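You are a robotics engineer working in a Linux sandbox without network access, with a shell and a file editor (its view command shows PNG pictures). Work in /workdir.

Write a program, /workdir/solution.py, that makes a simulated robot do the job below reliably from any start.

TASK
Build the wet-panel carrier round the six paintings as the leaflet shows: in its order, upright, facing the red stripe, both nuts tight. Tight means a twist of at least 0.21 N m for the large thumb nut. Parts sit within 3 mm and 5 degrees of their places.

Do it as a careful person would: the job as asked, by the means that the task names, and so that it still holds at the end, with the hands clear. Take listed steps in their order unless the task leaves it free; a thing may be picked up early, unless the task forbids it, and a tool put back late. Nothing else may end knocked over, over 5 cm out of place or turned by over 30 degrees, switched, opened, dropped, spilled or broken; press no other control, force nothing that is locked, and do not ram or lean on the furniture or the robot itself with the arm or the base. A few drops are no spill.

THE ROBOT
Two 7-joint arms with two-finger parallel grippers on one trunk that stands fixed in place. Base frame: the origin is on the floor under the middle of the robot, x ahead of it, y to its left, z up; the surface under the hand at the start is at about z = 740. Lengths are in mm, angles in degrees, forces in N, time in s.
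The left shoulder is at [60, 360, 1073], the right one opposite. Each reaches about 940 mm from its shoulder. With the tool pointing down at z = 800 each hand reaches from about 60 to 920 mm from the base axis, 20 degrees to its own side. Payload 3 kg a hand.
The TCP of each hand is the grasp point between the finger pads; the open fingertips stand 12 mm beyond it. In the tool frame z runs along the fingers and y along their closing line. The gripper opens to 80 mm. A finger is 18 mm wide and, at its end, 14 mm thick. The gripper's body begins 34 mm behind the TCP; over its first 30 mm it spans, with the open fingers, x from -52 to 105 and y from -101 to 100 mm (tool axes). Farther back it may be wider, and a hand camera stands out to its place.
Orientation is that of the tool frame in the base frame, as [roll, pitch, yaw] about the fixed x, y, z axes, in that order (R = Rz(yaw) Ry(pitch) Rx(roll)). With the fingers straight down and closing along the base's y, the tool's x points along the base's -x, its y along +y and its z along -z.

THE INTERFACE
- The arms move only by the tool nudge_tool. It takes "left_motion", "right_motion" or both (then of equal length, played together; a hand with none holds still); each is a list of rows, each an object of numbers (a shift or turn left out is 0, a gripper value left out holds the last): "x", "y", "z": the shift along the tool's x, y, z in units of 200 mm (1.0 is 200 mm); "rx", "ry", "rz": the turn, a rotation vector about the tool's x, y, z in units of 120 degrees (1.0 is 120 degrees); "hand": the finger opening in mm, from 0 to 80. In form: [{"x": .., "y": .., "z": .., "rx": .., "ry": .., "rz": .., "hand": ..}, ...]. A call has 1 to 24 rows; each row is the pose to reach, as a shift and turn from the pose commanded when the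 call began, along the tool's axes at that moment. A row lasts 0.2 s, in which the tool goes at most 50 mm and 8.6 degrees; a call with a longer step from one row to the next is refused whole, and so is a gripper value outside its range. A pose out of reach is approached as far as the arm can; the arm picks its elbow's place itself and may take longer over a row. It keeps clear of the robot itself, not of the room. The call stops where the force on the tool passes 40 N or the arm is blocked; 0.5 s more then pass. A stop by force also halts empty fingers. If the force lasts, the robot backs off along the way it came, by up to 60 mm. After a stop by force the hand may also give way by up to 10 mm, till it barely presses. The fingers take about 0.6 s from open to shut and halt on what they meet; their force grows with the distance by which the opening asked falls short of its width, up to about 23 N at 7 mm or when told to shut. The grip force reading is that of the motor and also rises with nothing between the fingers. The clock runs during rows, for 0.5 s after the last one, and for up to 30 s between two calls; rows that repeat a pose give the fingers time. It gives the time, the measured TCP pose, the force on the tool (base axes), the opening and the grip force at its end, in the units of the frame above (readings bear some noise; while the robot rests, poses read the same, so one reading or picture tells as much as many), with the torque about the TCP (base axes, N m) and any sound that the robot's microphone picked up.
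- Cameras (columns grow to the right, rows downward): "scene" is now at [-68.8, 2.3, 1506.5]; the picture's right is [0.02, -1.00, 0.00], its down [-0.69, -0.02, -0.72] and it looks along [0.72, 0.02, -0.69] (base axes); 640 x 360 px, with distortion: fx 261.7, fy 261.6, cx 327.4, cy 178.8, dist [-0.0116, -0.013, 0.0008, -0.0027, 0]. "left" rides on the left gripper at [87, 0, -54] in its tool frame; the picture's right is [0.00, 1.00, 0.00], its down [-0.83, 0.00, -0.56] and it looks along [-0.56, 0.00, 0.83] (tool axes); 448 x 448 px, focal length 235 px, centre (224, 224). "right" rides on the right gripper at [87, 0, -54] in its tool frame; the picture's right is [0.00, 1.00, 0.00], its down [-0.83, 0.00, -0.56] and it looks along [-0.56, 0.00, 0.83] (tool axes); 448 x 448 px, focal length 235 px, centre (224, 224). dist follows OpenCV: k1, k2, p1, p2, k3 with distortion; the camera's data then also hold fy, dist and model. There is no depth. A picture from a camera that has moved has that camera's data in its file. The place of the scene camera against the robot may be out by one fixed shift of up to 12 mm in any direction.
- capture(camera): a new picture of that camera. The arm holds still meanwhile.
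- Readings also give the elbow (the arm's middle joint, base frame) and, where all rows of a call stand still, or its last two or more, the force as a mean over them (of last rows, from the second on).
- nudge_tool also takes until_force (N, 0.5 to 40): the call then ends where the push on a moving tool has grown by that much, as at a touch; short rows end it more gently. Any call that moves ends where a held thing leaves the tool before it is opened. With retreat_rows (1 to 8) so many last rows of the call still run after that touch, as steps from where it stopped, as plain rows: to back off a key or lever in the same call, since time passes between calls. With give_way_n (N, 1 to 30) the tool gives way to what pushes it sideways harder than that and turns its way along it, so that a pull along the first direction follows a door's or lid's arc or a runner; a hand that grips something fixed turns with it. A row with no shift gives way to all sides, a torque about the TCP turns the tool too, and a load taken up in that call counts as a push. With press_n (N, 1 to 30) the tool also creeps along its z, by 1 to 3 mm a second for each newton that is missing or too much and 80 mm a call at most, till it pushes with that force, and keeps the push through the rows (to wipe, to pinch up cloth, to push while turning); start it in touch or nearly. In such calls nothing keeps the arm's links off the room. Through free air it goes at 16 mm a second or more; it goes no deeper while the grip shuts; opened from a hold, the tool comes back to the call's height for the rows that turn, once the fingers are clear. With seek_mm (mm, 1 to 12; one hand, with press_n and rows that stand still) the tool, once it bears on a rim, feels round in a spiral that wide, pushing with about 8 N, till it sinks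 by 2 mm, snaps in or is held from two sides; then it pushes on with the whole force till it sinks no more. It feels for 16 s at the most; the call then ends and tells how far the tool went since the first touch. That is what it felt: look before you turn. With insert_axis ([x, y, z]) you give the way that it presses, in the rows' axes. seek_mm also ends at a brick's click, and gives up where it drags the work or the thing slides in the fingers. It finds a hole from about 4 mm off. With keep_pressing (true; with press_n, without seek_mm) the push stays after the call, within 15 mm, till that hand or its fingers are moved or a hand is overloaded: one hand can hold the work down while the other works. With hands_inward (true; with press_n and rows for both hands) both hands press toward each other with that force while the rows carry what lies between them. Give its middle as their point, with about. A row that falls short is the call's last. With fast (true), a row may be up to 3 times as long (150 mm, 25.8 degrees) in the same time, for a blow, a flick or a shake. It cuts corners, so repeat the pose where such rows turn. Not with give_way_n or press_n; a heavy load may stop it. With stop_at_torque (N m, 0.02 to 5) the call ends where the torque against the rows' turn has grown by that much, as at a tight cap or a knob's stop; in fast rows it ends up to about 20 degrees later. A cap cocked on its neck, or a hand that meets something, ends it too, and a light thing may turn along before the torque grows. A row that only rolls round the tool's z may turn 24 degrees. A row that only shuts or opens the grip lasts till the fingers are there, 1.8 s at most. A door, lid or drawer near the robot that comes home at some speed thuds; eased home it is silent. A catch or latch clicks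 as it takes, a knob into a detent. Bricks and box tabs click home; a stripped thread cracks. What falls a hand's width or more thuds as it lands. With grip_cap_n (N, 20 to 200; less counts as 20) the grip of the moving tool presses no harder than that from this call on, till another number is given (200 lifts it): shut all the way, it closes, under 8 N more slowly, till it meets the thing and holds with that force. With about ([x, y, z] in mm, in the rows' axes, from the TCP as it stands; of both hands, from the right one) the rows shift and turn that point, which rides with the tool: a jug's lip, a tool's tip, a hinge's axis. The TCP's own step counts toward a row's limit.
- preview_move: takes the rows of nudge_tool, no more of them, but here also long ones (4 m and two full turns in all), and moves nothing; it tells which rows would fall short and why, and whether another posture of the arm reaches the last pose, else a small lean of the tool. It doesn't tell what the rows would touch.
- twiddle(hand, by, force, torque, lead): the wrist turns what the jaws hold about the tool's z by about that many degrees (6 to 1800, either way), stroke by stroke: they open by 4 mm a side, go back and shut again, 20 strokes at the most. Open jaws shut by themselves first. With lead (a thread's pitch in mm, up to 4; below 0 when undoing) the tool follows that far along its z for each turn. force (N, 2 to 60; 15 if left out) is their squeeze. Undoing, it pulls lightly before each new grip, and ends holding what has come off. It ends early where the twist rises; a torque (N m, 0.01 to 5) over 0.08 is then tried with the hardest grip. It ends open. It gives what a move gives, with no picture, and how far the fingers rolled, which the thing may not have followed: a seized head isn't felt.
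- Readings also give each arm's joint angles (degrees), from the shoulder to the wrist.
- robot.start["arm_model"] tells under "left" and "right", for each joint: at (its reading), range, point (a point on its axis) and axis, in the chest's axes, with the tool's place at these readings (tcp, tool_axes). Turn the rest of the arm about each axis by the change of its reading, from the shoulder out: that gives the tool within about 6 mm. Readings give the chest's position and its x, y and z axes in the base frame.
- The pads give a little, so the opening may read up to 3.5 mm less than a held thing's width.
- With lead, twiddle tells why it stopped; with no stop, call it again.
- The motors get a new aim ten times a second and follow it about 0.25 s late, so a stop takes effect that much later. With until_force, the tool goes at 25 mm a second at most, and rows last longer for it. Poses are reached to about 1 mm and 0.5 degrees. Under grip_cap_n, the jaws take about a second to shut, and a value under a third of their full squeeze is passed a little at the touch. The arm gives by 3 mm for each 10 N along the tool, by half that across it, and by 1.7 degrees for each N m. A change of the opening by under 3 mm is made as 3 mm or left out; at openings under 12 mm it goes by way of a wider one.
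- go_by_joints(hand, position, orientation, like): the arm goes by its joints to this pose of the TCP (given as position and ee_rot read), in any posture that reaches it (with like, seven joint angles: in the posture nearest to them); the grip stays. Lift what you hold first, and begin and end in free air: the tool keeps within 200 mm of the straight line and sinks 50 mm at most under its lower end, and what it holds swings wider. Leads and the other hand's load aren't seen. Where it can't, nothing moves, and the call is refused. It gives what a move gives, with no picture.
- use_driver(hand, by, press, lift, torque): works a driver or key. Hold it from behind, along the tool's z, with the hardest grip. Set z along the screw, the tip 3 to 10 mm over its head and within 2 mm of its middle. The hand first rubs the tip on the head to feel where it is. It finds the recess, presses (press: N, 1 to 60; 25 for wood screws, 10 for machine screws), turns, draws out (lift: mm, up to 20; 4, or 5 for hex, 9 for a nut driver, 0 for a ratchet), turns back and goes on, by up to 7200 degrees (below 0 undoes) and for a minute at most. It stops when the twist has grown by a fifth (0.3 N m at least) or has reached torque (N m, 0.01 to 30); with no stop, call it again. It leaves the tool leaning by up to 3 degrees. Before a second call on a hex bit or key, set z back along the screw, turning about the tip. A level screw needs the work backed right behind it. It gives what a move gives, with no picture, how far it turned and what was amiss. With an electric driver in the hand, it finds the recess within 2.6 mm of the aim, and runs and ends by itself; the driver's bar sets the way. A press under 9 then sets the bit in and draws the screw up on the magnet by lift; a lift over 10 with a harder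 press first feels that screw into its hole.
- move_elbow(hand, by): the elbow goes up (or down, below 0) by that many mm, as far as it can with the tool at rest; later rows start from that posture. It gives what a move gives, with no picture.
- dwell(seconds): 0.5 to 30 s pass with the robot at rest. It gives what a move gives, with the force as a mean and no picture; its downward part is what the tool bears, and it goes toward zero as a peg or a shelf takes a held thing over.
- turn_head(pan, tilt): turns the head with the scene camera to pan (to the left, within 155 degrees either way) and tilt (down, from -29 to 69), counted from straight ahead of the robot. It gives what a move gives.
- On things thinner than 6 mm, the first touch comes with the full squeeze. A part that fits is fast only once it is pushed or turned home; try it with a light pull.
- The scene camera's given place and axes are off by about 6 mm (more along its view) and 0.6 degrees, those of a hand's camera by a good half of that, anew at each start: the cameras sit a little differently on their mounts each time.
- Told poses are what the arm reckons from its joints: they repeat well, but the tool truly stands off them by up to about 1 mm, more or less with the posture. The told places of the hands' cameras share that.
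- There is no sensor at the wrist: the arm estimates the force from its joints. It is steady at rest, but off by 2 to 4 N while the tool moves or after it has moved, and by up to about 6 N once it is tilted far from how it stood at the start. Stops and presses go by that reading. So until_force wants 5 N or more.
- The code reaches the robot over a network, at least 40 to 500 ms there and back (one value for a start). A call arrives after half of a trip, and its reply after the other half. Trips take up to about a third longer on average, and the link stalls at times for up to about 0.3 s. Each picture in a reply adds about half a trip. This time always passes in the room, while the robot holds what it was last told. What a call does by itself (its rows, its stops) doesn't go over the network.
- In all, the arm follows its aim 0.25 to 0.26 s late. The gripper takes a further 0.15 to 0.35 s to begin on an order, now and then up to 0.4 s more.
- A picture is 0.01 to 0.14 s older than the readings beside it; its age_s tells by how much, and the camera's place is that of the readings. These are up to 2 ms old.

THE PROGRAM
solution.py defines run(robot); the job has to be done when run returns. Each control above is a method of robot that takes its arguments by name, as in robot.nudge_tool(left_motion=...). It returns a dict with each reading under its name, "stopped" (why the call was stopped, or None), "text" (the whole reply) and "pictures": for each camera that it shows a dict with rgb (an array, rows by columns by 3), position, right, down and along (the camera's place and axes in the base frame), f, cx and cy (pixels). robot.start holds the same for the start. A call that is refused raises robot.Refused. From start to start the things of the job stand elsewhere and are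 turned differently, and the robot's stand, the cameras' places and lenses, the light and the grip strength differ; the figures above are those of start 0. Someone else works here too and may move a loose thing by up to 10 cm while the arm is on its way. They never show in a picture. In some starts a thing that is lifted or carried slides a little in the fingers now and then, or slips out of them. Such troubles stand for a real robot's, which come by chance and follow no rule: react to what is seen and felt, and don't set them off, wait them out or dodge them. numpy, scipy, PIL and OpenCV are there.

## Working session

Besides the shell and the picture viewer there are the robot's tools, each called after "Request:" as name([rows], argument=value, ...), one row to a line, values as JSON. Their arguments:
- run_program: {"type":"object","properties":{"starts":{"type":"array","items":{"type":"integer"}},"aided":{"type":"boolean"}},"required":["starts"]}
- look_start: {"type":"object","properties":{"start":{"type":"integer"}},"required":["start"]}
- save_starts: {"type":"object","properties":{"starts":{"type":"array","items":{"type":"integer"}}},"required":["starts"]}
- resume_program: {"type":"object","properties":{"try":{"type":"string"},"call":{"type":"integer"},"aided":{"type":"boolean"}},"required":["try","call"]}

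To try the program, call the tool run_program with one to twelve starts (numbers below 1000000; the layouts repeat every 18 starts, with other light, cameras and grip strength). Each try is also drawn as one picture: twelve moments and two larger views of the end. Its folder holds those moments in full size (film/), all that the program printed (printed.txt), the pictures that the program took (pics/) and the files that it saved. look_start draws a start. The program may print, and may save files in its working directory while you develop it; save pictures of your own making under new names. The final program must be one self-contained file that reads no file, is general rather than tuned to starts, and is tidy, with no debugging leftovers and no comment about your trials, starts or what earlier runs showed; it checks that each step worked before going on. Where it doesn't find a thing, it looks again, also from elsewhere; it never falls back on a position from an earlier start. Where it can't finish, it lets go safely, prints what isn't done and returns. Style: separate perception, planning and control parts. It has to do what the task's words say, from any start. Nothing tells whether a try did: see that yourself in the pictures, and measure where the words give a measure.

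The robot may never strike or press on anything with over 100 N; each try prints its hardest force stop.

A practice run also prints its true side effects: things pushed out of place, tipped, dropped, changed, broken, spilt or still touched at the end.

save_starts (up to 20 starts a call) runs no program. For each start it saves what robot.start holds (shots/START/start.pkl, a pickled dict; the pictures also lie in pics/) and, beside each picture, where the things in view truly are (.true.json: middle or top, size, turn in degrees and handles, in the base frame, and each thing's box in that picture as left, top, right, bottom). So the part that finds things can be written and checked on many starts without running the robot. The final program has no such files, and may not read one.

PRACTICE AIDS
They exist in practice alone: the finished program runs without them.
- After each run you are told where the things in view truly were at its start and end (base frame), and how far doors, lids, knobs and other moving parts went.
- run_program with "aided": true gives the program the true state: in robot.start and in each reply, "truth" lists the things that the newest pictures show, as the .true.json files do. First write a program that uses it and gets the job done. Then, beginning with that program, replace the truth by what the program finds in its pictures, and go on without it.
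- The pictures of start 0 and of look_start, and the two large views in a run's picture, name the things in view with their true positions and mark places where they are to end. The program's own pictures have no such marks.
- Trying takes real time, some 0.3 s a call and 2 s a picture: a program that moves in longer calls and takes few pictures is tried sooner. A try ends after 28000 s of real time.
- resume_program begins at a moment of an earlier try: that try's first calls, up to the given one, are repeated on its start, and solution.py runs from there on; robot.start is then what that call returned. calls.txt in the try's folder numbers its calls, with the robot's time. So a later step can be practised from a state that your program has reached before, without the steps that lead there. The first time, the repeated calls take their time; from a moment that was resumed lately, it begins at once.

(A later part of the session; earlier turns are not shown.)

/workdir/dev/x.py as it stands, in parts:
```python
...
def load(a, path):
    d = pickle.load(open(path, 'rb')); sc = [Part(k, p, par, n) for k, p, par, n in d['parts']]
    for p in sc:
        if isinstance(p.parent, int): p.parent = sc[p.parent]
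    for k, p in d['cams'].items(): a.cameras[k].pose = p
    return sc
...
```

```bash
cd /workdir/dev; sed -n '/#69 /,/#83 /p' ../runs/069_start196/log.txt | grep -v capture | cut -c1-290 | sed -e 's/  */ /g'; python - <<'E'
import pickle,numpy as np
S=pickle.load(open('../shots/3/start.pkl','rb')); m=S['arm_model']['left']
for k in ('at','range','point','axis','tcp'): print(k,np.round(m[k],1).tolist())
print(S['left_elbow'],S['left_joint angles'])
E
```

```text
 #69 go_by r 0 {'like': array([-44., -32., 0., 146., -0., 66., -44.])} [330.1, -620.2, 1100.0] [-179.9, 0.0, -180.0] F [-0.2, 0.0, -0.2] M [-0.1, -0.14, -0.17] gap 79.9 q [-42 -32 -2 146 -1 66 -43] t 934.4 
 #70 nudge r 1 [330.0, -620.2, 1099.8] [-179.9, 0.0, -179.9] F [-0.4, 0.1, -0.3] M [-0.12, -0.15, -0.16] gap 79.9 q [-42 -32 -2 146 -1 66 -43] t 935.2 
 #71 go_by l 0 {'like': array([ 69., 48., 0., 78., -38., 48., 92.])} [392.7, -334.9, 879.5] [179.7, 29.9, 179.0] F [-0.3, 0.2, 1.1] M [0.01, 0.15, 0.04] gap 79.5 q [ 68 48 1 78 -39 49 93] t 939.4 
 #72 nudge l 2 [394.2, -334.7, 799.8] [179.8, 29.9, 179.0] F [-1.9, 0.8, 0.8] M [-0.15, -0.16, 0.01] gap 39.6 q [ 69 57 -1 75 -40 44 96] t 940.8 
 #73 nudge l 17 {'until_force': 9.0} [419.3, -334.5, 756.5] [179.8, 29.9, 179.0] F [-0.9, -1.0, 3.6] M [-0.06, 0.04, 0.08] gap 39.6 q [ 68 64 -2 68 -40 42 95] t 944.8 
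 #74 nudge l 1 [419.4, -334.4, 756.5] [179.8, 29.9, 179.0] F [-1.0, -0.6, 3.5] M [-0.08, 0.04, 0.07] gap 27.0 q [ 68 64 -2 68 -40 42 95] t 946.0 
 #75 nudge l 2 {'until_force': 20.0} [419.3, -334.6, 766.5] [179.8, 29.9, 179.0] F [-1.4, -0.5, -0.5] M [-0.02, -0.19, -0.06] gap 27.0 q [ 68 63 -2 69 -40 43 94] t 946.9 
 #76 nudge l 4 [418.6, -334.6, 926.8] [-180.0, 29.9, 179.0] F [-0.3, -0.6, 1.7] M [-0.05, 0.14, 0.07] gap 0.0 q [ 67 46 1 75 -36 52 87] t 948.7 stopped in row 4 (left hand): the held thing left the tool; the commanded pose is now the measured one
 heard: thud | stopped in row 4 (left hand): the held thing left the tool; the commanded pose is now the measured one
N !!!! trouble the left hand was stopped on its way ['recover', 'carry', 'reach', 'travel', 'move']
 #77 nudge l 1 [418.6, -334.8, 926.7] [180.0, 30.0, 179.0] F [-0.2, -0.6, 1.7] M [-0.04, 0.15, 0.08] gap 10.0 q [ 67 46 1 75 -36 52 87] t 949.9 
 #78 nudge l 6 {'until_force': 20.0} [395.9, -334.3, 965.7] [-180.0, 30.0, 178.9] F [-0.6, -0.9, -0.8] M [0.0, -0.18, -0.11] gap 10.0 q [ 68 41 1 78 -36 55 88] t 952.2 
 #79 nudge l 5 {'until_force': 20.0} [395.8, -334.3, 1000.2] [180.0, 30.0, 179.0] F [-1.2, -0.1, -1.3] M [0.02, -0.16, -0.09] gap 10.0 q [ 68 39 2 76 -35 58 86] t 954.1 
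 #80 nudge r 1 [330.0, -620.2, 1099.8] [-179.9, 0.0, -179.9] F [-2.1, -1.5, -0.1] M [-0.01, -0.29, -0.16] gap 79.9 q [-42 -32 -2 146 -1 66 -43] t 954.9 
 #81 go_by l 0 {'like': array([-15., -12., 0., 129., -4., 78., -13.])} [469.4, 480.2, 1080.1] [-179.9, -14.9, -180.0] F [0.5, -0.4, -0.2] M [0.09, -0.12, -0.02] gap 10.0 q [-14 -12 -1 129 -4 78 -13] t 958.2 
 #82 nudge l 1 [470.2, 480.2, 1080.1] [180.0, -14.9, 179.9] F [0.6, 0.5, -0.4] M [-0.01, 0.0, 0.02] gap 79.9 q [-14 -12 -1 129 -4 78 -13] t 959.5 
 #85 go_by l 0 {'like': array([-12., 24., 0., 85., -15., 77., -68.])} [700.4, 540.0, 1079.4] [-179.9, -14.9, 119.9] F [-1.0, -1.0, 1.7] M [0.01, -0.1, -0.05] gap 79.9 q [-13 24 1 84 -15 77 -68] t 962.8 
 #86 nudge l 1 [700.1, 540.0, 1079.9] [180.0, -14.9, 120.0] F [-0.7, -0.7, 2.2] M [-0.04, -0.13, -0.06] gap 79.9 q [-13 24 1 85 -15 77 -68] t 963.5 
 #89 go_by l 0 {'like': array([ 12., 24., 0., 83., -14., 78., -65.])} [719.5, 271.7, 1079.8] [179.9, -15.1, 100.0] F [-0.1, -0.7, 1.3] M [-0.03, -0.02, 0.06] gap 79.9 q [ 11 24 0 84 -15 78 -65] t 966.9 
 #90 nudge l 1 [719.7, 269.4, 1079.7] [179.9, -15.1, 100.0] F [0.0, 0.9, 0.6] M [-0.1, 0.06, 0.0] gap 79.9 q [ 11 24 0 83 -15 78 -64] t 968.4 
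 #93 go_by l 0 {'like': array([ 27., -6., 0., 121., 2., 79., 7.])} [470.1, 139.9, 1079.9] [-179.8, -14.8, 160.0] F [0.5, 0.1, 0.5] M [0.06, -0.01, 0.03] gap 79.9 q [ 21 -6 6 122 3 79 6] t 972.0 
 #94 nudge l 1 [470.0, 139.9, 1079.9] [-179.8, -14.8, 159.9] F [0.1, 0.0, 0.3] M [0.04, 0.01, 0.01] gap 79.9 q [ 21 -6 6 122 3 79 6] t 972.8 
 #97 go_by l 0 {'like': array([ 17., 13., 0., 101., 16., 68., 80.])} [640.3, 140.3, 1080.4] [-179.9, -15.0, -109.8] F [-1.1, -0.5, 1.3] M [0.09, -0.13, -0.04] gap 79.9 q [ 16 13 0 101 16 68 80] t 976.5 
 #98 nudge l 1 [640.1, 140.3, 1080.4] [-179.9, -15.0, -109.9] F [-1.0, -0.5, 1.7] M [0.13, -0.11, -0.05] gap 79.9 q [ 16 13 0 101 16 68 80] t 977.2 
 #101 go_by l 0 {'like': array([ 13., -8., 0., 126., 1., 47., -2.])} [600.2, 230.2, 1110.2] [179.8, 15.0, 165.0] F [-0.7, -1.8, 0.1] M [0.14, -0.17, 0.07] gap 79.9 q [ 14 -8 0 126 0 47 -2] t 981.1 
 #102 nudge l 1 [600.2, 230.1, 1110.1] [179.8, 15.0, 165.1] F [-0.7, -1.8, 0.2] M [0.13, -0.18, 0.06] gap 79.9 q [ 14 -8 0 126 0 47 -2] t 981.8 
 #105 go_by l 0 {'like': array([-44., -32., 0., 146., -0., 66., -44.])} [329.7, 620.1, 1100.1] [-179.9, 0.1, 180.0] F [0.6, -0.2, 0.2] M [0.13, -0.03, 0.03] gap 79.9 q [-42 -32 -2 146 -1 67 -43] t 985.5 
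 #106 nudge l 1 [330.1, 619.9, 1100.2] [-180.0, 0.0, 180.0] F [0.6, -0.3, 0.1] M [0.14, -0.03, 0.03] gap 79.9 q [-42 -32 -2 146 -1 67 -43] t 986.2 
 #107 go_by r 0 {'like': array([-15., -12., 0., 129., -4., 78., -13.])} [470.3, -479.6, 1079.7] [-179.8, -15.3, -179.8] F [0.1, -0.3, 1.0] M [-0.13, -0.27, -0.23] gap 79.9 q [-15 -12 0 129 -4 78 -13] t 987.8 
 #108 nudge r 1 [470.1, -479.8, 1079.7] [-180.0, -15.2, -179.8] F [0.2, -0.3, 1.0] M [-0.14, -0.27, -0.23] gap 79.9 q [-15 -12 0 129 -4 78 -14] t 988.6 
 #111 go_by r 0 {'like': array([-12., 24., 0., 85., -15., 77., -68.])} [699.9, -540.4, 1079.9] [179.9, -15.0, -120.1] F [1.0, -1.6, 0.8] M [-0.12, 0.04, -0.18] gap 79.9 q [-13 24 2 84 -15 77 -67] t 991.8 
 #112 nudge r 1 [699.8, -540.5, 1079.9] [180.0, -15.0, -120.2] F [1.2, -1.4, 0.7] M [-0.12, 0.03, -0.18] gap 79.9 q [-13 24 2 84 -15 77 -67] t 992.5 
 #115 go_by r 0 {'like': array([ 12., 24., 0., 83., -14., 78., -65.])} [720.2, -271.3, 1079.6] [-179.9, -14.9, -100.2] F [1.1, -0.9, -1.3] M [-0.25, 0.05, -0.07] gap 79.9 q [ 11 24 1 83 -14 78 -64] t 995.9 
 #116 nudge r 1 [719.9, -270.1, 1079.8] [-179.9, -14.9, -100.2] F [1.1, -1.1, -1.4] M [-0.28, 0.0, -0.06] gap 79.9 q [ 11 24 1 83 -14 78 -64] t 997.4 
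 #119 go_by r 0 {'like': array([ 27., -6., 0., 121., 2., 79., 7.])} [469.8, -140.0, 1079.8] [179.8, -14.8, -159.8] F [1.4, -1.3, -0.5] M [-0.11, 0.06, -0.03] gap 79.9 q [ 21 -6 6 122 3 79 6] t 1001.2 
 #120 nudge r 1 [470.1, -140.0, 1079.8] [179.8, -14.8, -159.8] F [1.5, -1.2, -0.6] M [-0.11, 0.06, -0.04] gap 79.9 q [ 21 -6 6 122 3 79 6] t 1001.9 
 #123 go_by r 0 {'like': array([ 17., 13., 0., 101., 16., 68., 80.])} [640.4, -140.2, 1079.4] [-180.0, -15.1, 109.7] F [-1.0, 0.5, 0.2] M [-0.48, -0.05, -0.1] gap 79.9 q [ 16 13 0 101 16 68 81] t 1005.7 
 #124 nudge r 1 [640.3, -140.2, 1079.6] [-180.0, -15.1, 109.8] F [-1.0, 0.8, 0.3] M [-0.52, -0.05, -0.1] gap 79.9 q [ 16 13 0 101 16 68 80] t 1006.5 
 #127 go_by r 0 {'like': array([ 13., -8., 0., 126., 1., 47., -2.])} [600.0, -229.8, 1110.2] [-180.0, 14.9, -164.8] F [-0.6, -0.6, -1.4] M [-0.09, -0.13, -0.07] gap 79.9 q [ 14 -8 0 126 1 47 -2] t 1010.4 
 #128 nudge r 1 [599.9, -229.8, 1110.4] [180.0, 14.9, -165.1] F [-1.1, -0.6, -1.5] M [-0.12, -0.24, -0.17] gap 79.9 q [ 14 -8 0 126 0 47 -2] t 1011.1 
N fallen nut True views 12 None [ 416. -337. 743.] tilt 0 [(16, 0.77), (16, 0.76)] [] T d[ 0.2 -0.2 3.8] yaw -52.0 tilt 180
N survey [] ['rack', np.float64(0.76)] ['stand', np.float64(0.78)] ['floor', np.float64(0.73)] ['rack', np.float64(0.91)] ['rack', np.float64(0.87)] ['stand', np.float64(0.92)] ['stand', np.float64(0.9)]
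N [('floor', 633, 45, 60), ('rack', 522, 301, -80), ('rack', 563, -196, -91), ('stand', 661, 485, -111), ('stand', 573, -381, 102), ('nut', 416, -337, 0), ('leaflet', 873, 0, -89)] [array([-1.94, -1.51, 3.17, -0.35, -0.02, -0.22]), array([-1.08, -0.62, -2.95, -0.02, -0.09, 0.1 ])]
 #131 go_by r 0 {'like': array([ 13., -9., 0., 162., -8., 28., 110.])} [416.0, -279.3, 884.7] [179.8, 3.9, 89.8] F [1.4, -1.5, -0.3] M [0.08, 0.1, -0.09] gap 79.9 q [ 14 -9 0 162 -8 28 111] t 1045.7 
 #132 nudge r 1 [416.1, -279.2, 884.7] [179.9, 3.9, 89.9] F [1.5, -1.4, -0.3] M [0.07, 0.12, -0.1] gap 79.9 q [ 14 -9 0 162 -8 28 111] t 1046.4 
 #135 go_by r 0 {'like': array([ 4., -13., 0., 162., 1., 40., 3.])} [391.3, -336.7, 894.2] [179.9, -9.1, -179.9] F [1.0, -2.3, -0.4] M [-0.12, 0.05, -0.15] gap 79.9 q [ 4 -13 0 162 1 40 3] t 1050.9 
 #136 nudge r 1 [391.4, -336.7, 894.1] [179.9, -9.1, -179.9] F [1.0, -2.3, -0.4] M [-0.12, 0.05, -0.15] gap 79.9 q [ 4 -13 0 162 1 40 3] t 1051.6 
 #139 go_by r 0 {'like': array([ -6., -10., 0., 163., 8., 27., -103.])} [416.0, -394.3, 884.7] [179.8, 3.9, -90.0] F [0.6, 0.7, -0.4] M [-0.29, 0.17, -0.04] gap 79.9 q [ -5 -10 -1 163 8 28 -103] t 1056.1 
 #140 nudge r 1 [416.1, -394.3, 884.8] [179.8, 3.9, -90.1] F [0.5, 0.7, -0.5] M [-0.31, 0.16, -0.05] gap 79.9 q [ -5 -10 -1 163 8 28 -103] t 1056.8 
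 #143 go_by r 0 {'like': array([ 3., -1., 0., 151., 0., 33., -177.])} [473.6, -337.0, 884.8] [180.0, 3.7, 0.3] F [-1.5, -1.1, -0.1] M [-0.21, -0.32, -0.2] gap 79.9 q [ 5 -1 -2 151 0 33 -177] t 1060.5 
 #144 nudge r 1 [473.5, -337.1, 884.8] [-180.0, 3.7, 0.1] F [-1.5, -1.1, -0.1] M [-0.21, -0.31, -0.19] gap 79.9 q [ 5 -1 -2 151 0 33 -177] t 1061.3 
N fallen nut True views 4 None [ 416. -337. 747.] tilt 180 [(22, 0.74), (10, 0.0)] [] T d[-0.2 -0.1 -0. ] yaw -51.9 tilt 180
=== dump c146 at call 146
N == rescue call 146 Carry ('left', '(415.03 -331.44 755.09 | yaw 76.81 p 79.98 r 176.86)')
 #147 go_by r 0 {'like': array([-44., -32., 0., 146., -0., 66., -44.])} [329.8, -619.7, 1100.0] [-179.8, -0.1, 179.9] F [0.3, -0.2, -1.5] M [-0.12, -0.04, -0.21] gap 79.9 q [-42 -32 -2 146 -1 66 -43] t 1079.7 
 #148 nudge r 1 [329.9, -619.8, 1099.9] [-179.7, -0.1, 180.0] F [0.4, -0.1, -1.3] M [-0.17, -0.03, -0.2] gap 79.9 q [-42 -32 -2 146 -1 66 -43] t 1080.5 
 #149 go_by l 0 {'like': array([ 69., 49., 0., 77., -38., 50., 94.])} [390.4, -336.9, 879.3] [179.9, 30.0, -179.7] F [-1.0, -1.2, 0.8] M [0.0, -0.04, 0.12] gap 79.9 q [ 70 49 0 77 -38 50 93] t 1085.0 
 #150 nudge l 2 [390.9, -337.6, 800.1] [179.9, 30.0, -179.7] F [-0.8, -0.1, 2.5] M [-0.14, 0.05, 0.1] gap 40.0 q [ 70 58 -2 74 -39 45 97] t 1085.9 
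 #151 nudge l 17 {'until_force': 9.0} [416.2, -336.7, 756.7] [179.9, 30.0, -179.7] F [-2.9, -0.4, 2.0] M [-0.13, -0.09, 0.06] gap 40.0 q [ 69 65 -3 67 -38 43 95] t 1089.9 
 #152 nudge l 1 [416.1, -336.8, 756.2] [179.9, 30.0, -179.7] F [-3.6, -0.4, 2.0] M [-0.15, -0.2, -0.08] gap 27.0 q [ 69 65 -3 67 -38 43 95] t 1091.0 
 #153 nudge l 2 {'until_force': 20.0} [416.2, -336.8, 766.2] [179.9, 30.0, -179.7] F [-1.1, -0.6, -1.4] M [-0.07, -0.19, -0.08] gap 27.0 q [ 69 63 -3 68 -38 44 95] t 1092.0 
 #154 nudge l 4 [416.3, -336.4, 925.7] [179.8, 29.9, -179.7] F [-2.5, -2.2, 1.5] M [0.09, -0.12, 0.23] gap 27.0 q [ 68 47 0 74 -35 53 88] t 1093.6 
 #155 go_by l 0 {'like': array([ 9., 68., 62., 95., -44., 13., -208.])} [416.5, -329.1, 927.2] [-179.7, -50.0, -100.4] F [-0.7, -1.9, -2.5] M [0.01, -0.05, -0.15] gap 27.0 q [ 8 69 62 95 -46 14 -207] t 1101.6 
 #156 nudge l 3 [415.8, -329.2, 825.4] [-179.7, -50.1, -100.4] F [0.3, -1.4, -1.1] M [0.07, 0.04, 0.0] gap 27.0 q [ 10 84 61 88 -61 13 -204] t 1102.8 
 #157 nudge l 22 {'until_force': 6.0} [415.5, -329.3, 761.7] [-179.8, -50.0, -100.3] F [-0.3, -0.9, 0.4] M [0.18, -0.08, -0.02] gap 27.0 q [ 13 91 59 82 -61 11 -209] t 1107.7 
 #158 nudge l 3 {'until_force': 6.0} [415.6, -329.6, 754.9] [-179.8, -50.2, -100.3] F [-1.3, -0.9, 4.0] M [0.14, 0.08, -0.03] gap 26.6 q [ 13 92 60 81 -61 11 -210] t 1108.9 
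 #159 nudge l 1 [415.6, -329.6, 754.9] [-179.8, -50.0, -100.3] F [-0.4, -1.7, 0.0] M [0.16, 0.01, -0.03] gap 40.0 q [ 13 92 59 81 -61 11 -209] t 1110.5 
 #160 nudge l 5 [421.6, -291.5, 784.6] [-179.7, -50.0, -100.4] F [1.3, -1.8, -2.0] M [-0.07, -0.02, -0.19] gap 40.0 q [ 6 86 58 92 -63 9 -206] t 1112.0 
 #161 nudge l 2 [421.8, -291.4, 864.3] [-179.8, -49.9, -100.3] F [-0.2, -1.4, -1.0] M [0.06, -0.03, -0.12] gap 40.0 q [ 2 78 63 98 -62 13 -202] t 1113.1 
 #162 go_by l 0 {'like': array([-44., -32., 0., 146., -0., 66., -44.])} [329.7, 620.0, 1100.2] [-179.8, -0.1, 179.9] F [1.2, -0.1, -0.4] M [0.07, 0.03, 0.12] gap 40.0 q [-43 -32 -1 146 0 67 -44] t 1118.6 
 #163 nudge l 1 [330.1, 619.9, 1100.2] [-179.8, -0.2, 179.8] F [1.2, -0.1, -0.4] M [0.06, 0.03, 0.12] gap 40.0 q [-43 -32 -1 146 0 67 -44] t 1119.3 
 #164 go_by r 0 {'like': array([ 13., -11., 0., 162., -7., 30., 110.])} [414.0, -280.6, 895.0] [180.0, 4.0, 89.8] F [0.6, -1.4, -1.1] M [-0.04, -0.16, -0.02] gap 79.9 q [ 12 -11 1 162 -7 30 110] t 1123.7 
 #165 nudge r 1 [414.2, -280.3, 895.0] [-179.9, 4.0, 89.9] F [0.7, -1.4, -1.3] M [-0.03, -0.13, -0.06] gap 79.9 q [ 12 -11 1 162 -7 30 110] t 1124.4 
 #168 go_by r 0 {'like': array([ 4., -15., 0., 162., 1., 42., 3.])} [389.9, -338.1, 904.1] [-180.0, -9.3, -179.7] F [1.4, -1.0, -0.6] M [-0.25, 0.13, -0.05] gap 79.9 q [ 4 -15 -1 162 0 42 3] t 1128.9 
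 #169 nudge r 1 [389.6, -338.1, 904.5] [-180.0, -9.3, -179.8] F [1.1, -0.8, -0.5] M [-0.29, 0.1, -0.07] gap 79.9 q [ 4 -15 -1 162 0 42 3] t 1129.6 
 #172 go_by r 0 {'like': array([ -6., -13., 0., 164., 8., 30., -103.])} [413.9, -395.8, 895.6] [-180.0, 3.9, -90.1] F [0.4, -0.7, 0.8] M [-0.15, -0.12, -0.07] gap 79.9 q [ -4 -13 -3 164 6 30 -102] t 1134.1 
 #173 nudge r 1 [413.9, -395.8, 895.6] [-180.0, 3.8, -90.2] F [0.3, -0.7, 0.9] M [-0.16, -0.12, -0.07] gap 79.9 q [ -4 -13 -3 164 6 30 -102] t 1134.9 
 #176 go_by r 0 {'like': array([ 3., -3., 0., 151., 0., 35., -177.])} [471.7, -337.7, 895.8] [180.0, 3.7, 0.1] F [0.3, -0.5, -2.1] M [-0.26, 0.12, 0.02] gap 79.9 q [ 8 -3 -5 151 0 35 -177] t 1138.5 
 #177 nudge r 1 [471.5, -337.9, 895.6] [180.0, 3.7, -0.1] F [0.1, -0.3, -2.1] M [-0.28, 0.1, 0.03] gap 79.9 q [ 8 -3 -5 151 0 35 -177] t 1139.3 
N fallen nut True views 4 None [ 419. -336. 753.] tilt 90 [(14, 0.79), (10, 0.0)] [] T d[-0.7 -0.2 1.2] yaw -2.1 tilt 90
=== dump c179 at call 179
N == rescue call 179 Carry ('right', '(412.77 -324.52 740.87 | yaw -150.00 p 0.00 r 10.00)')
 #180 go_by r 0 {'like': array([ -8., 1., 0., 159., 58., 36., -143.])} [414.0, -367.6, 843.9] [-179.7, 30.1, -97.7] F [-1.3, 0.5, 0.4] M [-0.24, 0.08, -0.1] gap 79.9 q [ 3 0 -11 159 59 36 -143] t 1169.5 
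 #181 nudge r 1 [414.0, -366.9, 803.7] [-179.7, 30.1, -97.8] F [-2.1, 0.6, 0.3] M [-0.28, -0.29, -0.17] gap 40.0 q [ 3 9 -10 156 69 34 -153] t 1170.8 
 #182 nudge r 17 {'until_force': 9.0} [417.5, -341.9, 760.5] [-179.7, 30.1, -97.9] F [-2.3, 0.5, 1.4] M [-0.24, -0.21, -0.08] gap 40.0 q [ 4 19 -6 152 81 32 -162] t 1174.8 
 #183 nudge r 1 [417.7, -342.0, 760.5] [179.9, 30.0, -98.0] F [-2.2, 0.5, 0.3] M [-0.32, -0.15, -0.09] gap 26.6 q [ 4 19 -6 152 81 32 -161] t 1175.9 
 #184 nudge r 2 {'until_force': 20.0} [418.0, -341.8, 770.2] [179.9, 30.0, -98.0] F [-2.0, 0.7, -1.3] M [-0.28, -0.27, -0.37] gap 26.6 q [ 4 17 -6 153 79 32 -159] t 1176.9 
 #185 nudge r 2 [417.5, -342.4, 850.4] [179.8, 30.0, -98.1] F [-1.1, -0.7, -1.0] M [-0.08, -0.1, -0.17] gap 26.6 q [ 5 -1 -8 159 60 35 -140] t 1177.9 
 #186 REFUSED go_by_joints it found no way there; nothing moved
 #187 nudge r 1 [418.0, -342.5, 811.3] [180.0, 30.1, -98.0] F [-0.7, 0.7, 0.1] M [-0.31, -0.1, -0.04] gap 26.6 q [ 5 8 -8 156 70 33 -150] t 1179.0 
 #188 nudge r 21 [415.1, -329.3, 826.1] [179.9, -50.1, 120.4] F [-2.5, 1.0, 2.5] M [-0.56, -0.29, -0.13] gap 26.6 q [ 8 19 -19 140 44 70 14] t 1183.7 
< truncated lines 92-191 >
...9.9, -10.1, -135.3] F [0.8, -2.2, -0.3] M [-0.11, 0.04, -0.15] gap 79.5 q [-29 4 6 115 -11 66 -63] t 1399.4 
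 #331 go_by r 0 {'like': array([ -3., 22., 0., 93., -13., 55., -126.])} [760.5, -419.4, 1059.7] [179.9, -15.2, -50.1] F [1.1, -0.4, -2.2] M [-0.15, -0.08, -0.23] gap 79.5 q [ -4 22 1 93 -14 56 -125] t 1402.9 
 #332 nudge r 1 [760.2, -419.7, 1059.8] [180.0, -15.2, -50.2] F [0.9, -0.3, -2.1] M [-0.17, -0.09, -0.22] gap 79.5 q [ -4 22 1 93 -14 56 -125] t 1403.7 
 #335 go_by r 0 {'like': array([ 6., 8., 0., 107., 2., 90., 5.])} [560.3, -299.5, 1060.3] [-179.9, -25.1, -180.0] F [0.3, -2.2, 1.7] M [0.13, -0.09, -0.23] gap 79.5 q [ 7 9 -1 107 2 90 5] t 1408.7 
 #336 nudge r 1 [560.4, -299.6, 1060.2] [-179.9, -25.1, -179.9] F [0.4, -2.2, 1.7] M [0.13, -0.1, -0.23] gap 79.5 q [ 7 9 -1 106 2 90 5] t 1409.5 
 #339 go_by r 0 {'like': array([ 21., 23., 0., 86., -4., 82., -19.])} [660.6, -151.0, 1059.7] [-179.9, -12.1, -140.1] F [1.7, -2.2, 0.0] M [0.03, 0.23, -0.26] gap 79.5 q [ 20 23 0 86 -4 82 -18] t 1412.7 
 #340 nudge r 1 [660.4, -149.9, 1059.9] [-179.9, -12.1, -140.1] F [1.4, -2.2, 0.0] M [0.07, 0.12, -0.25] gap 79.5 q [ 20 23 0 86 -4 82 -18] t 1414.2 
 #343 go_by r 0 {'like': array([ 25., -11., 0., 131., -12., 70., -45.])} [479.7, -199.9, 1060.0] [179.9, -14.9, -105.0] F [1.8, -0.9, -1.0] M [-0.16, 0.09, -0.19] gap 79.5 q [ 21 -11 4 131 -11 70 -45] t 1417.4 
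 #344 nudge r 1 [479.8, -200.0, 1059.8] [-180.0, -14.9, -105.0] F [1.8, -0.9, -0.9] M [-0.21, 0.09, -0.22] gap 79.5 q [ 21 -11 4 131 -11 70 -45] t 1418.1 
 #347 go_by r 0 {'like': array([ -1., 3., 0., 117., 17., 61., 80.])} [620.1, -330.3, 1060.4] [-179.9, -15.1, 89.8] F [-1.6, -0.4, -0.6] M [-0.41, -0.02, -0.21] gap 79.5 q [ 5 3 -6 117 18 62 80] t 1423.0 
 #348 nudge r 1 [619.9, -330.0, 1060.4] [180.0, -15.0, 90.0] F [-1.6, -0.5, -0.5] M [-0.42, -0.02, -0.23] gap 79.5 q [ 5 3 -6 117 18 62 80] t 1423.8 
N survey ['floor'] ['floor', np.float64(0.18)] ['rack', np.float64(0.27)] ['rack', np.float64(0.87)] ['stand', np.float64(0.92)] ['stand', np.float64(0.89)] ['nut', np.float64(0.85)] floor 0.19 ['located', np.float64(0.22), np.float64(2065.87)]
N [('floor', 633, 45, 60), ('rack', 522, 301, -80), ('rack', 563, -196, -91), ('stand', 661, 485, -111), ('stand', 573, -381, 102), ('nut', 413, -326, -150), ('leaflet', 873, 0, -89)] [array([-1.94, -1.51, 3.17, -0.35, -0.02, -0.22]), array([-1.08, -0.62, -2.95, -0.02, -0.09, 0.1 ])]
N !!!! trouble can't make out the floor ['survey']
 #351 nudge l 1 [330.3, 620.0, 1100.0] [179.9, -0.1, 179.9] F [-1.1, 0.5, -0.4] M [-0.06, -0.14, 0.03] gap 79.5 q [-42 -32 -2 146 -1 66 -43] t 1455.7 
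 #352 nudge r 1 [620.0, -330.0, 1060.4] [180.0, -15.0, 90.0] F [-1.6, -0.5, -0.5] M [-0.43, -0.02, -0.2] gap 79.5 q [ 5 3 -6 117 18 62 80] t 1456.4 
 #353 go_by r 0 {'like': array([-44., -32., 0., 146., -0., 66., -44.])} [329.9, -620.1, 1100.1] [179.8, 0.0, 179.9] F [1.0, -1.0, 0.0] M [0.0, 0.15, -0.24] gap 79.5 q [-42 -32 -2 146 -1 67 -43] t 1460.1 
 #354 nudge r 1 [330.0, -620.2, 1100.2] [179.8, 0.0, 179.8] F [1.1, -1.2, -0.1] M [0.02, 0.15, -0.23] gap 79.5 q [-42 -32 -2 146 -1 67 -43] t 1460.9 
 #355 go_by l 0 {'like': array([-15., -12., 0., 129., -4., 78., -13.])} [470.5, 479.7, 1080.3] [179.8, -15.1, -180.0] F [-1.3, 1.1, 0.3] M [-0.11, -0.02, 0.01] gap 79.5 q [-14 -12 0 129 -4 78 -13] t 1462.6 
 #356 nudge l 1 [470.6, 480.1, 1080.2] [179.9, -15.1, -180.0] F [-1.2, 1.5, 0.0] M [-0.18, -0.05, 0.02] gap 79.5 q [-14 -12 0 129 -4 78 -13] t 1463.4 
 #359 go_by l 0 {'like': array([-12., 24., 0., 85., -15., 77., -68.])} [700.8, 539.7, 1079.9] [-180.0, -14.9, 119.9] F [-1.5, -0.1, 0.8] M [-0.21, -0.14, 0.05] gap 79.5 q [-13 24 2 84 -15 77 -68] t 1466.6 
 #360 nudge l 1 [700.5, 539.7, 1079.9] [-180.0, -14.9, 119.9] F [-1.4, -0.3, 1.0] M [-0.17, -0.16, 0.02] gap 79.5 q [-13 24 2 84 -15 77 -68] t 1467.3 
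 #363 go_by l 0 {'like': array([ 12., 24., 0., 83., -14., 78., -65.])} [720.1, 268.9, 1080.5] [179.9, -15.1, 100.1] F [0.1, 1.4, 2.6] M [-0.32, 0.16, 0.16] gap 79.5 q [ 11 24 1 83 -15 79 -64] t 1469.9 
 #364 nudge l 1 [720.1, 270.0, 1080.1] [179.9, -14.9, 100.1] F [-0.5, 0.3, 2.5] M [-0.18, 0.01, 0.05] gap 79.5 q [ 11 24 1 83 -14 78 -64] t 1470.7 
 #367 go_by l 0 {'like': array([ 27., -6., 0., 121., 2., 79., 7.])} [469.5, 139.9, 1080.1] [-179.8, -14.8, 160.0] F [0.8, 1.6, 0.2] M [-0.12, 0.13, 0.11] gap 79.5 q [ 21 -6 6 122 3 79 6] t 1474.3 
 #368 nudge l 1 [469.8, 140.0, 1080.2] [-179.8, -14.9, 159.9] F [0.5, 1.2, 0.3] M [-0.11, 0.07, 0.09] gap 79.5 q [ 21 -6 6 121 3 79 6] t 1475.0 
 #371 go_by l 0 {'like': array([ 17., 13., 0., 101., 16., 68., 80.])} [640.4, 139.8, 1079.4] [180.0, -14.8, -110.1] F [-1.0, 0.6, 2.5] M [-0.19, -0.22, 0.13] gap 79.5 q [ 16 13 0 101 16 68 80] t 1478.7 
 #372 nudge l 1 [640.1, 139.6, 1079.7] [-179.9, -14.7, -110.2] F [-0.9, 0.5, 2.2] M [-0.15, -0.21, 0.14] gap 79.5 q [ 16 13 0 101 16 68 80] t 1479.5 
 #375 go_by l 0 {'like': array([ 13., -8., 0., 126., 1., 47., -2.])} [600.2, 230.2, 1109.9] [-179.7, 14.9, 164.8] F [-0.5, -0.2, 1.2] M [-0.15, 0.02, 0.13] gap 79.5 q [ 13 -8 0 126 1 47 -2] t 1483.3 
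 #376 nudge l 1 [600.3, 230.3, 1110.0] [-179.7, 14.9, 165.0] F [-0.5, -0.3, 1.4] M [-0.14, 0.02, 0.12] gap 79.5 q [ 13 -8 0 126 1 47 -2] t 1484.1 
 #379 go_by l 0 {'like': array([-44., -32., 0., 146., -0., 66., -44.])} [329.8, 620.1, 1099.7] [-179.9, 0.0, -179.9] F [0.3, -0.6, 1.8] M [0.01, 0.0, -0.06] gap 79.5 q [-42 -32 -2 146 -1 66 -43] t 1487.6 
 #380 nudge l 1 [330.2, 620.0, 1099.7] [-180.0, -0.2, -179.9] F [0.3, -0.6, 1.5] M [0.0, -0.05, 0.0] gap 79.5 q [-42 -32 -2 146 -1 67 -43] t 1488.3 
 #381 go_by r 0 {'like': array([-15., -12., 0., 129., -4., 78., -13.])} [469.3, -480.8, 1080.0] [-180.0, -14.9, -180.0] F [0.4, 0.2, 0.5] M [-0.15, -0.07, -0.18] gap 79.5 q [-15 -12 0 129 -4 78 -14] t 1490.7 
 #382 nudge r 1 [470.3, -479.7, 1080.1] [-180.0, -14.9, -179.9] F [0.6, -0.5, 0.3] M [-0.11, 0.04, -0.21] gap 79.5 q [-15 -12 0 129 -4 78 -13] t 1492.2 
 #385 go_by r 0 {'like': array([-12., 24., 0., 85., -15., 77., -68.])} [700.2, -539.7, 1079.8] [179.9, -14.9, -120.1] F [0.8, -2.2, -0.2] M [-0.04, -0.04, -0.18] gap 79.5 q [-13 24 2 84 -15 77 -67] t 1495.4 
 #386 nudge r 1 [699.9, -539.8, 1079.8] [179.9, -14.9, -120.2] F [0.7, -2.3, -0.3] M [-0.04, -0.03, -0.18] gap 79.5 q [-13 24 2 84 -15 77 -67] t 1496.2 
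 #389 go_by r 0 {'like': array([ 12., 24., 0., 83., -14., 78., -65.])} [720.4, -269.2, 1080.0] [-179.9, -15.2, -100.2] F [1.0, -2.2, -0.9] M [0.04, 0.05, -0.16] gap 79.5 q [ 11 25 1 83 -15 79 -64] t 1498.8 
 #390 nudge r 1 [720.5, -270.2, 1080.0] [-179.9, -14.9, -100.1] F [0.1, -2.0, -1.0] M [-0.04, -0.08, -0.18] gap 79.5 q [ 11 24 1 83 -14 78 -64] t 1499.5 
 #393 go_by r 0 {'like': array([ 27., -6., 0., 121., 2., 79., 7.])} [470.2, -139.7, 1080.0] [-179.8, -14.9, -160.1] F [0.2, -1.7, 0.0] M [0.06, -0.14, -0.19] gap 79.5 q [ 21 -6 6 121 2 79 6] t 1503.1 
 #394 nudge r 1 [469.8, -139.7, 1079.9] [-179.9, -14.9, -160.0] F [0.3, -1.6, -0.1] M [0.05, -0.06, -0.17] gap 79.5 q [ 21 -6 6 121 2 79 6] t 1503.9 
 #397 go_by r 0 {'like': array([ 17., 13., 0., 101., 16., 68., 80.])} [640.6, -139.8, 1079.8] [179.9, -15.1, 110.1] F [-1.0, -0.4, -0.8] M [-0.12, -0.07, 0.05] gap 79.5 q [ 16 13 0 101 16 68 80] t 1507.5 
 #398 nudge r 1 [640.3, -139.6, 1079.9] [179.9, -15.1, 110.2] F [-1.1, -0.3, -0.7] M [-0.14, -0.08, 0.05] gap 79.5 q [ 16 13 0 101 16 68 80] t 1508.3 
 #401 go_by r 0 {'like': array([ 13., -8., 0., 126., 1., 47., -2.])} [599.9, -230.4, 1110.3] [179.9, 15.2, -165.0] F [-0.7, -0.5, -2.6] M [-0.08, -0.09, -0.2] gap 79.5 q [ 14 -8 0 126 1 46 -2] t 1512.1 
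 #402 nudge r 1 [600.0, -230.4, 1110.1] [179.9, 15.2, -165.1] F [-0.7, -0.5, -2.7] M [-0.09, -0.09, -0.2] gap 79.5 q [ 13 -8 0 126 1 46 -2] t 1512.9 
N survey ['floor'] ['floor', np.float64(0.19)] ['rack', np.float64(0.27)] ['rack', np.float64(0.89)] ['stand', np.float64(0.93)] ['stand', np.float64(0.92)] ['nut', np.float64(0.87)] floor 0.21 ['located', np.float64(0.25), np.float64(1030.04)]
N [('floor', 633, 45, 60), ('rack', 522, 301, -80), ('rack', 563, -196, -91), ('stand', 661, 485, -111), ('stand', 573, -381, 102), ('nut', 413, -326, -150), ('leaflet', 873, 0, -89)] [array([-1.94, -1.51, 3.17, -0.35, -0.02, -0.22]), array([-1.08, -0.62, -2.95, -0.02, -0.09, 0.1 ])]
 #405 go_by r 0 {'like': array([-44., -32., 0., 146., -0., 66., -44.])} [329.7, -620.4, 1100.1] [-179.9, 0.1, 180.0] F [0.2, -0.6, 0.0] M [0.06, 0.03, -0.22] gap 79.5 q [-42 -32 -2 146 -1 66 -43] t 1546.4 
 #406 nudge r 1 [330.4, -620.2, 1099.8] [-179.8, 0.0, 180.0] F [0.3, -0.6, 0.3] M [0.01, 0.01, -0.23] gap 79.5 q [-42 -32 -2 146 -1 66 -43] t 1547.1 
 #407 go_by l 0 {'like': array([-23., 4., 0., 115., -10., 65., -63.])} [559.0, 601.1, 1059.8] [-179.7, -10.0, 134.9] F [-0.8, -0.1, 2.0] M [-0.11, -0.18, 0.0] gap 79.5 q [-29 4 6 115 -10 66 -63] t 1549.7 
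 #408 nudge l 1 [560.3, 600.0, 1060.1] [-179.7, -10.0, 134.9] F [-1.9, 0.1, 1.4] M [-0.11, -0.2, 0.02] gap 79.5 q [-29 4 6 114 -10 66 -63] t 1551.2 
 #411 go_by l 0 {'like': array([ -3., 22., 0., 93., -13., 55., -126.])} [760.3, 419.5, 1059.8] [-180.0, -14.9, 50.1] F [-1.9, 0.1, 2.3] M [-0.18, -0.12, 0.07] gap 79.5 q [ -4 22 1 92 -14 56 -126] t 1554.6 
 #412 nudge l 1 [760.4, 419.6, 1059.8] [-179.9, -14.9, 50.0] F [-1.7, 0.4, 2.3] M [-0.21, -0.11, 0.04] gap 79.5 q [ -4 22 1 92 -14 56 -126] t 1555.3 
 #415 go_by l 0 {'like': array([ 6., 8., 0., 107., 2., 90., 5.])} [560.0, 299.6, 1060.2] [179.8, -24.9, 179.9] F [2.4, 0.9, 0.0] M [-0.06, 0.28, -0.04] gap 79.5 q [ 6 8 0 107 2 90 5] t 1560.3 
 #416 nudge l 1 [560.1, 299.7, 1059.9] [179.9, -25.0, 179.8] F [2.3, 1.0, -0.1] M [-0.07, 0.29, -0.03] gap 79.5 q [ 6 8 0 107 2 90 5] t 1561.1 
 #419 go_by l 0 {'like': array([ 21., 23., 0., 86., -4., 82., -19.])} [660.3, 149.1, 1059.2] [-179.9, -12.1, 140.1] F [-2.7, 1.9, 1.9] M [-0.38, -0.16, 0.09] gap 79.5 q [ 20 23 0 86 -4 82 -18] t 1563.6 
 #420 nudge l 1 [659.9, 149.2, 1059.8] [-179.9, -12.2, 140.1] F [-2.2, 1.3, 1.2] M [-0.3, -0.17, -0.01] gap 79.5 q [ 20 23 0 86 -4 82 -18] t 1564.3 
 #423 go_by l 0 {'like': array([ 25., -11., 0., 131., -12., 70., -45.])} [479.9, 200.2, 1059.7] [179.8, -15.0, 105.1] F [-0.6, 0.2, 1.8] M [-0.1, -0.13, 0.03] gap 79.5 q [ 22 -11 4 131 -12 70 -45] t 1567.5 
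 #424 nudge l 1 [480.2, 199.9, 1059.8] [179.8, -15.0, 105.1] F [-0.2, 0.4, 1.7] M [-0.09, -0.11, 0.01] gap 79.5 q [ 22 -11 4 131 -12 70 -45] t 1568.3 
 #427 go_by l 0 {'like': array([ -1., 3., 0., 117., 17., 61., 80.])} [620.2, 330.8, 1059.9] [179.9, -15.1, -89.8] F [-0.9, -2.3, 1.1] M [0.17, -0.24, 0.05] gap 79.5 q [ 5 3 -6 117 18 62 80] t 1573.1 
 #428 nudge l 1 [620.2, 330.3, 1059.9] [179.9, -15.0, -89.9] F [-0.8, -2.3, 1.0] M [0.17, -0.23, 0.04] gap 79.5 q [ 5 3 -6 117 18 62 80] t 1573.9 
 #431 go_by l 0 {'like': array([-44., -32., 0., 146., -0., 66., -44.])} [330.3, 619.8, 1099.6] [-180.0, 0.0, 179.9] F [-0.7, -1.2, 1.1] M [0.16, 0.02, 0.05] gap 79.5 q [-42 -32 -2 146 -1 66 -43] t 1578.7 
 #432 nudge l 1 [330.3, 619.8, 1099.6] [-180.0, -0.1, 180.0] F [-0.7, -1.2, 1.0] M [0.16, 0.03, 0.05] gap 79.5 q [-42 -32 -2 146 -1 66 -43] t 1579.5 
 #433 go_by r 0 {'like': array([-23., 4., 0., 115., -10., 65., -63.])} [560.9, -599.6, 1059.7] [179.9, -10.1, -135.1] F [0.8, -1.1, -0.5] M [-0.28, -0.01, -0.09] gap 79.5 q [-29 4 6 115 -11 66 -63] t 1581.3 
 #434 nudge r 1 [560.1, -600.2, 1060.0] [-179.9, -9.9, -135.1] F [1.1, -1.0, -0.7] M [-0.14, 0.04, -0.07] gap 79.5 q [-29 4 6 115 -10 65 -63] t 1582.0 
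 #437 go_by r 0 {'like': array([ -3., 22., 0., 93., -13., 55., -126.])} [759.3, -421.3, 1059.9] [179.9, -15.1, -50.0] F [0.3, -1.9, -1.4] M [-0.13, -0.06, -0.18] gap 79.5 q [ -3 22 1 93 -14 56 -126] t 1586.2 
 #438 nudge r 1 [759.4, -419.8, 1059.8] [179.9, -15.1, -50.0] F [0.2, -2.0, -1.0] M [-0.09, -0.12, -0.23] gap 79.5 q [ -3 22 1 93 -14 56 -126] t 1587.7 
 #441 go_by r 0 {'like': array([ 6., 8., 0., 107., 2., 90., 5.])} [560.0, -299.6, 1059.5] [-180.0, -24.7, 179.9] F [0.9, -2.3, 1.1] M [0.11, -0.25, -0.16] gap 79.5 q [ 8 8 -2 107 3 89 5] t 1592.7 
 #442 nudge r 1 [560.1, -299.7, 1059.4] [179.9, -24.7, -180.0] F [0.9, -2.3, 1.2] M [0.11, -0.24, -0.16] gap 79.5 q [ 8 8 -2 107 3 89 5] t 1593.5 
 #445 go_by r 0 {'like': array([ 21., 23., 0., 86., -4., 82., -19.])} [660.2, -149.9, 1060.1] [179.9, -12.0, -139.8] F [0.2, -1.3, -1.6] M [-0.26, -0.18, -0.04] gap 79.5 q [ 20 23 0 86 -4 82 -19] t 1596.1 
 #446 nudge r 1 [660.1, -150.0, 1060.2] [179.9, -12.0, -139.9] F [0.5, -1.0, -1.7] M [-0.3, -0.21, -0.05] gap 79.5 q [ 20 23 0 86 -4 82 -18] t 1596.8 
 #449 go_by r 0 {'like': array([ 25., -11., 0., 131., -12., 70., -45.])} [479.9, -200.0, 1060.3] [-179.7, -15.0, -105.2] F [1.1, -2.7, -0.8] M [0.14, -0.01, -0.22] gap 79.5 q [ 21 -11 4 131 -12 70 -45] t 1600.0 
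 #450 nudge r 1 [480.0, -199.9, 1060.3] [-179.8, -15.0, -105.2] F [1.2, -2.7, -0.8] M [0.15, 0.0, -0.23] gap 79.5 q [ 21 -11 4 131 -12 70 -45] t 1600.9 
 #453 go_by r 0 {'like': array([ -1., 3., 0., 117., 17., 61., 80.])} [620.1, -330.6, 1059.7] [-179.9, -15.1, 90.0] F [0.2, -1.1, -0.4] M [-0.07, -0.09, -0.15] gap 79.5 q [ 5 3 -6 117 18 62 80] t 1605.8 
 #454 nudge r 1 [620.1, -330.2, 1059.8] [-179.9, -15.0, 90.1] F [0.2, -1.0, -0.5] M [-0.08, -0.08, -0.15] gap 79.5 q [ 5 3 -6 117 18 62 80] t 1606.5 
N survey ['floor'] ['floor', np.float64(0.18)] ['rack', np.float64(0.27)] ['rack', np.float64(0.87)] ['stand', np.float64(0.92)] ['stand', np.float64(0.89)] ['nut', np.float64(0.86)] floor 0.19 ['located', np.float64(0.22), np.float64(1992.25)]
N [('floor', 633, 45, 60), ('rack', 522, 301, -80), ('rack', 563, -196, -91), ('stand', 661, 485, -111), ('stand', 573, -381, 102), ('nut', 413, -326, -150), ('leaflet', 873, 0, -89)] [array([-1.94, -1.51, 3.17, -0.35, -0.02, -0.22]), array([-1.08, -0.62, -2.95, -0.02, -0.09, 0.1 ])]
N !!!! trouble can't make out the floor ['survey']
 #457 nudge l 1 [330.3, 619.7, 1099.6] [-180.0, -0.1, 180.0] F [1.2, -0.3, 2.1] M [-0.15, 0.14, 0.01] gap 79.5 q [-42 -32 -2 146 -1 66 -43] t 1638.5 
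 #458 nudge r 1 [620.1, -330.2, 1059.8] [-179.9, -15.0, 90.1] F [0.2, -1.0, -0.4] M [-0.08, -0.07, -0.15] gap 79.5 q [ 5 3 -6 117 18 62 80] t 1639.2 
 #459 go_by r 0 {'like': array([-44., -32., 0., 146., -0., 66., -44.])} [329.7, -619.7, 1100.1] [179.8, 0.0, -179.9] F [0.8, -0.9, -0.8] M [0.02, 0.13, -0.18] gap 79.5 q [-42 -32 -2 146 -1 67 -43] t 1642.9 
 #460 nudge r 1 [330.0, -619.6, 1100.1] [179.8, -0.1, 180.0] F [0.9, -1.1, -0.9] M [0.04, 0.13, -0.18] gap 79.5 q [-42 -32 -2 146 -1 67 -43] t 1643.7 
at [7.8, -5.9, 6.5, 136.4, 0.9, 49.5, 13.7]
range [[-164.0, 164.0], [-99.0, 99.0], [-164.0, 164.0], [6.0, 174.0], [-164.0, 164.0], [-33.0, 179.0], [-209.0, 119.0]]
point [[60.0, 360.0, 0.0], [60.0, 360.0, 0.0], [28.0, 364.4, 314.3], [107.5, 344.1, 322.7], [442.8, 261.4, 135.7], [442.8, 261.4, 135.7], [528.3, 240.6, 28.6]]
axis [[0.0, 0.0, -1.0], [0.1, 1.0, 0.0], [0.1, -0.0, -1.0], [0.2, 1.0, 0.0], [-0.7, 0.2, 0.7], [0.2, 1.0, -0.0], [0.0, 0.0, 1.0]]
tcp [528.2, 240.6, -71.4]
[108.3, 344.0, 1396.0] [7.8, -5.9, 6.5, 136.4, 0.9, 49.5, 13.7]
```

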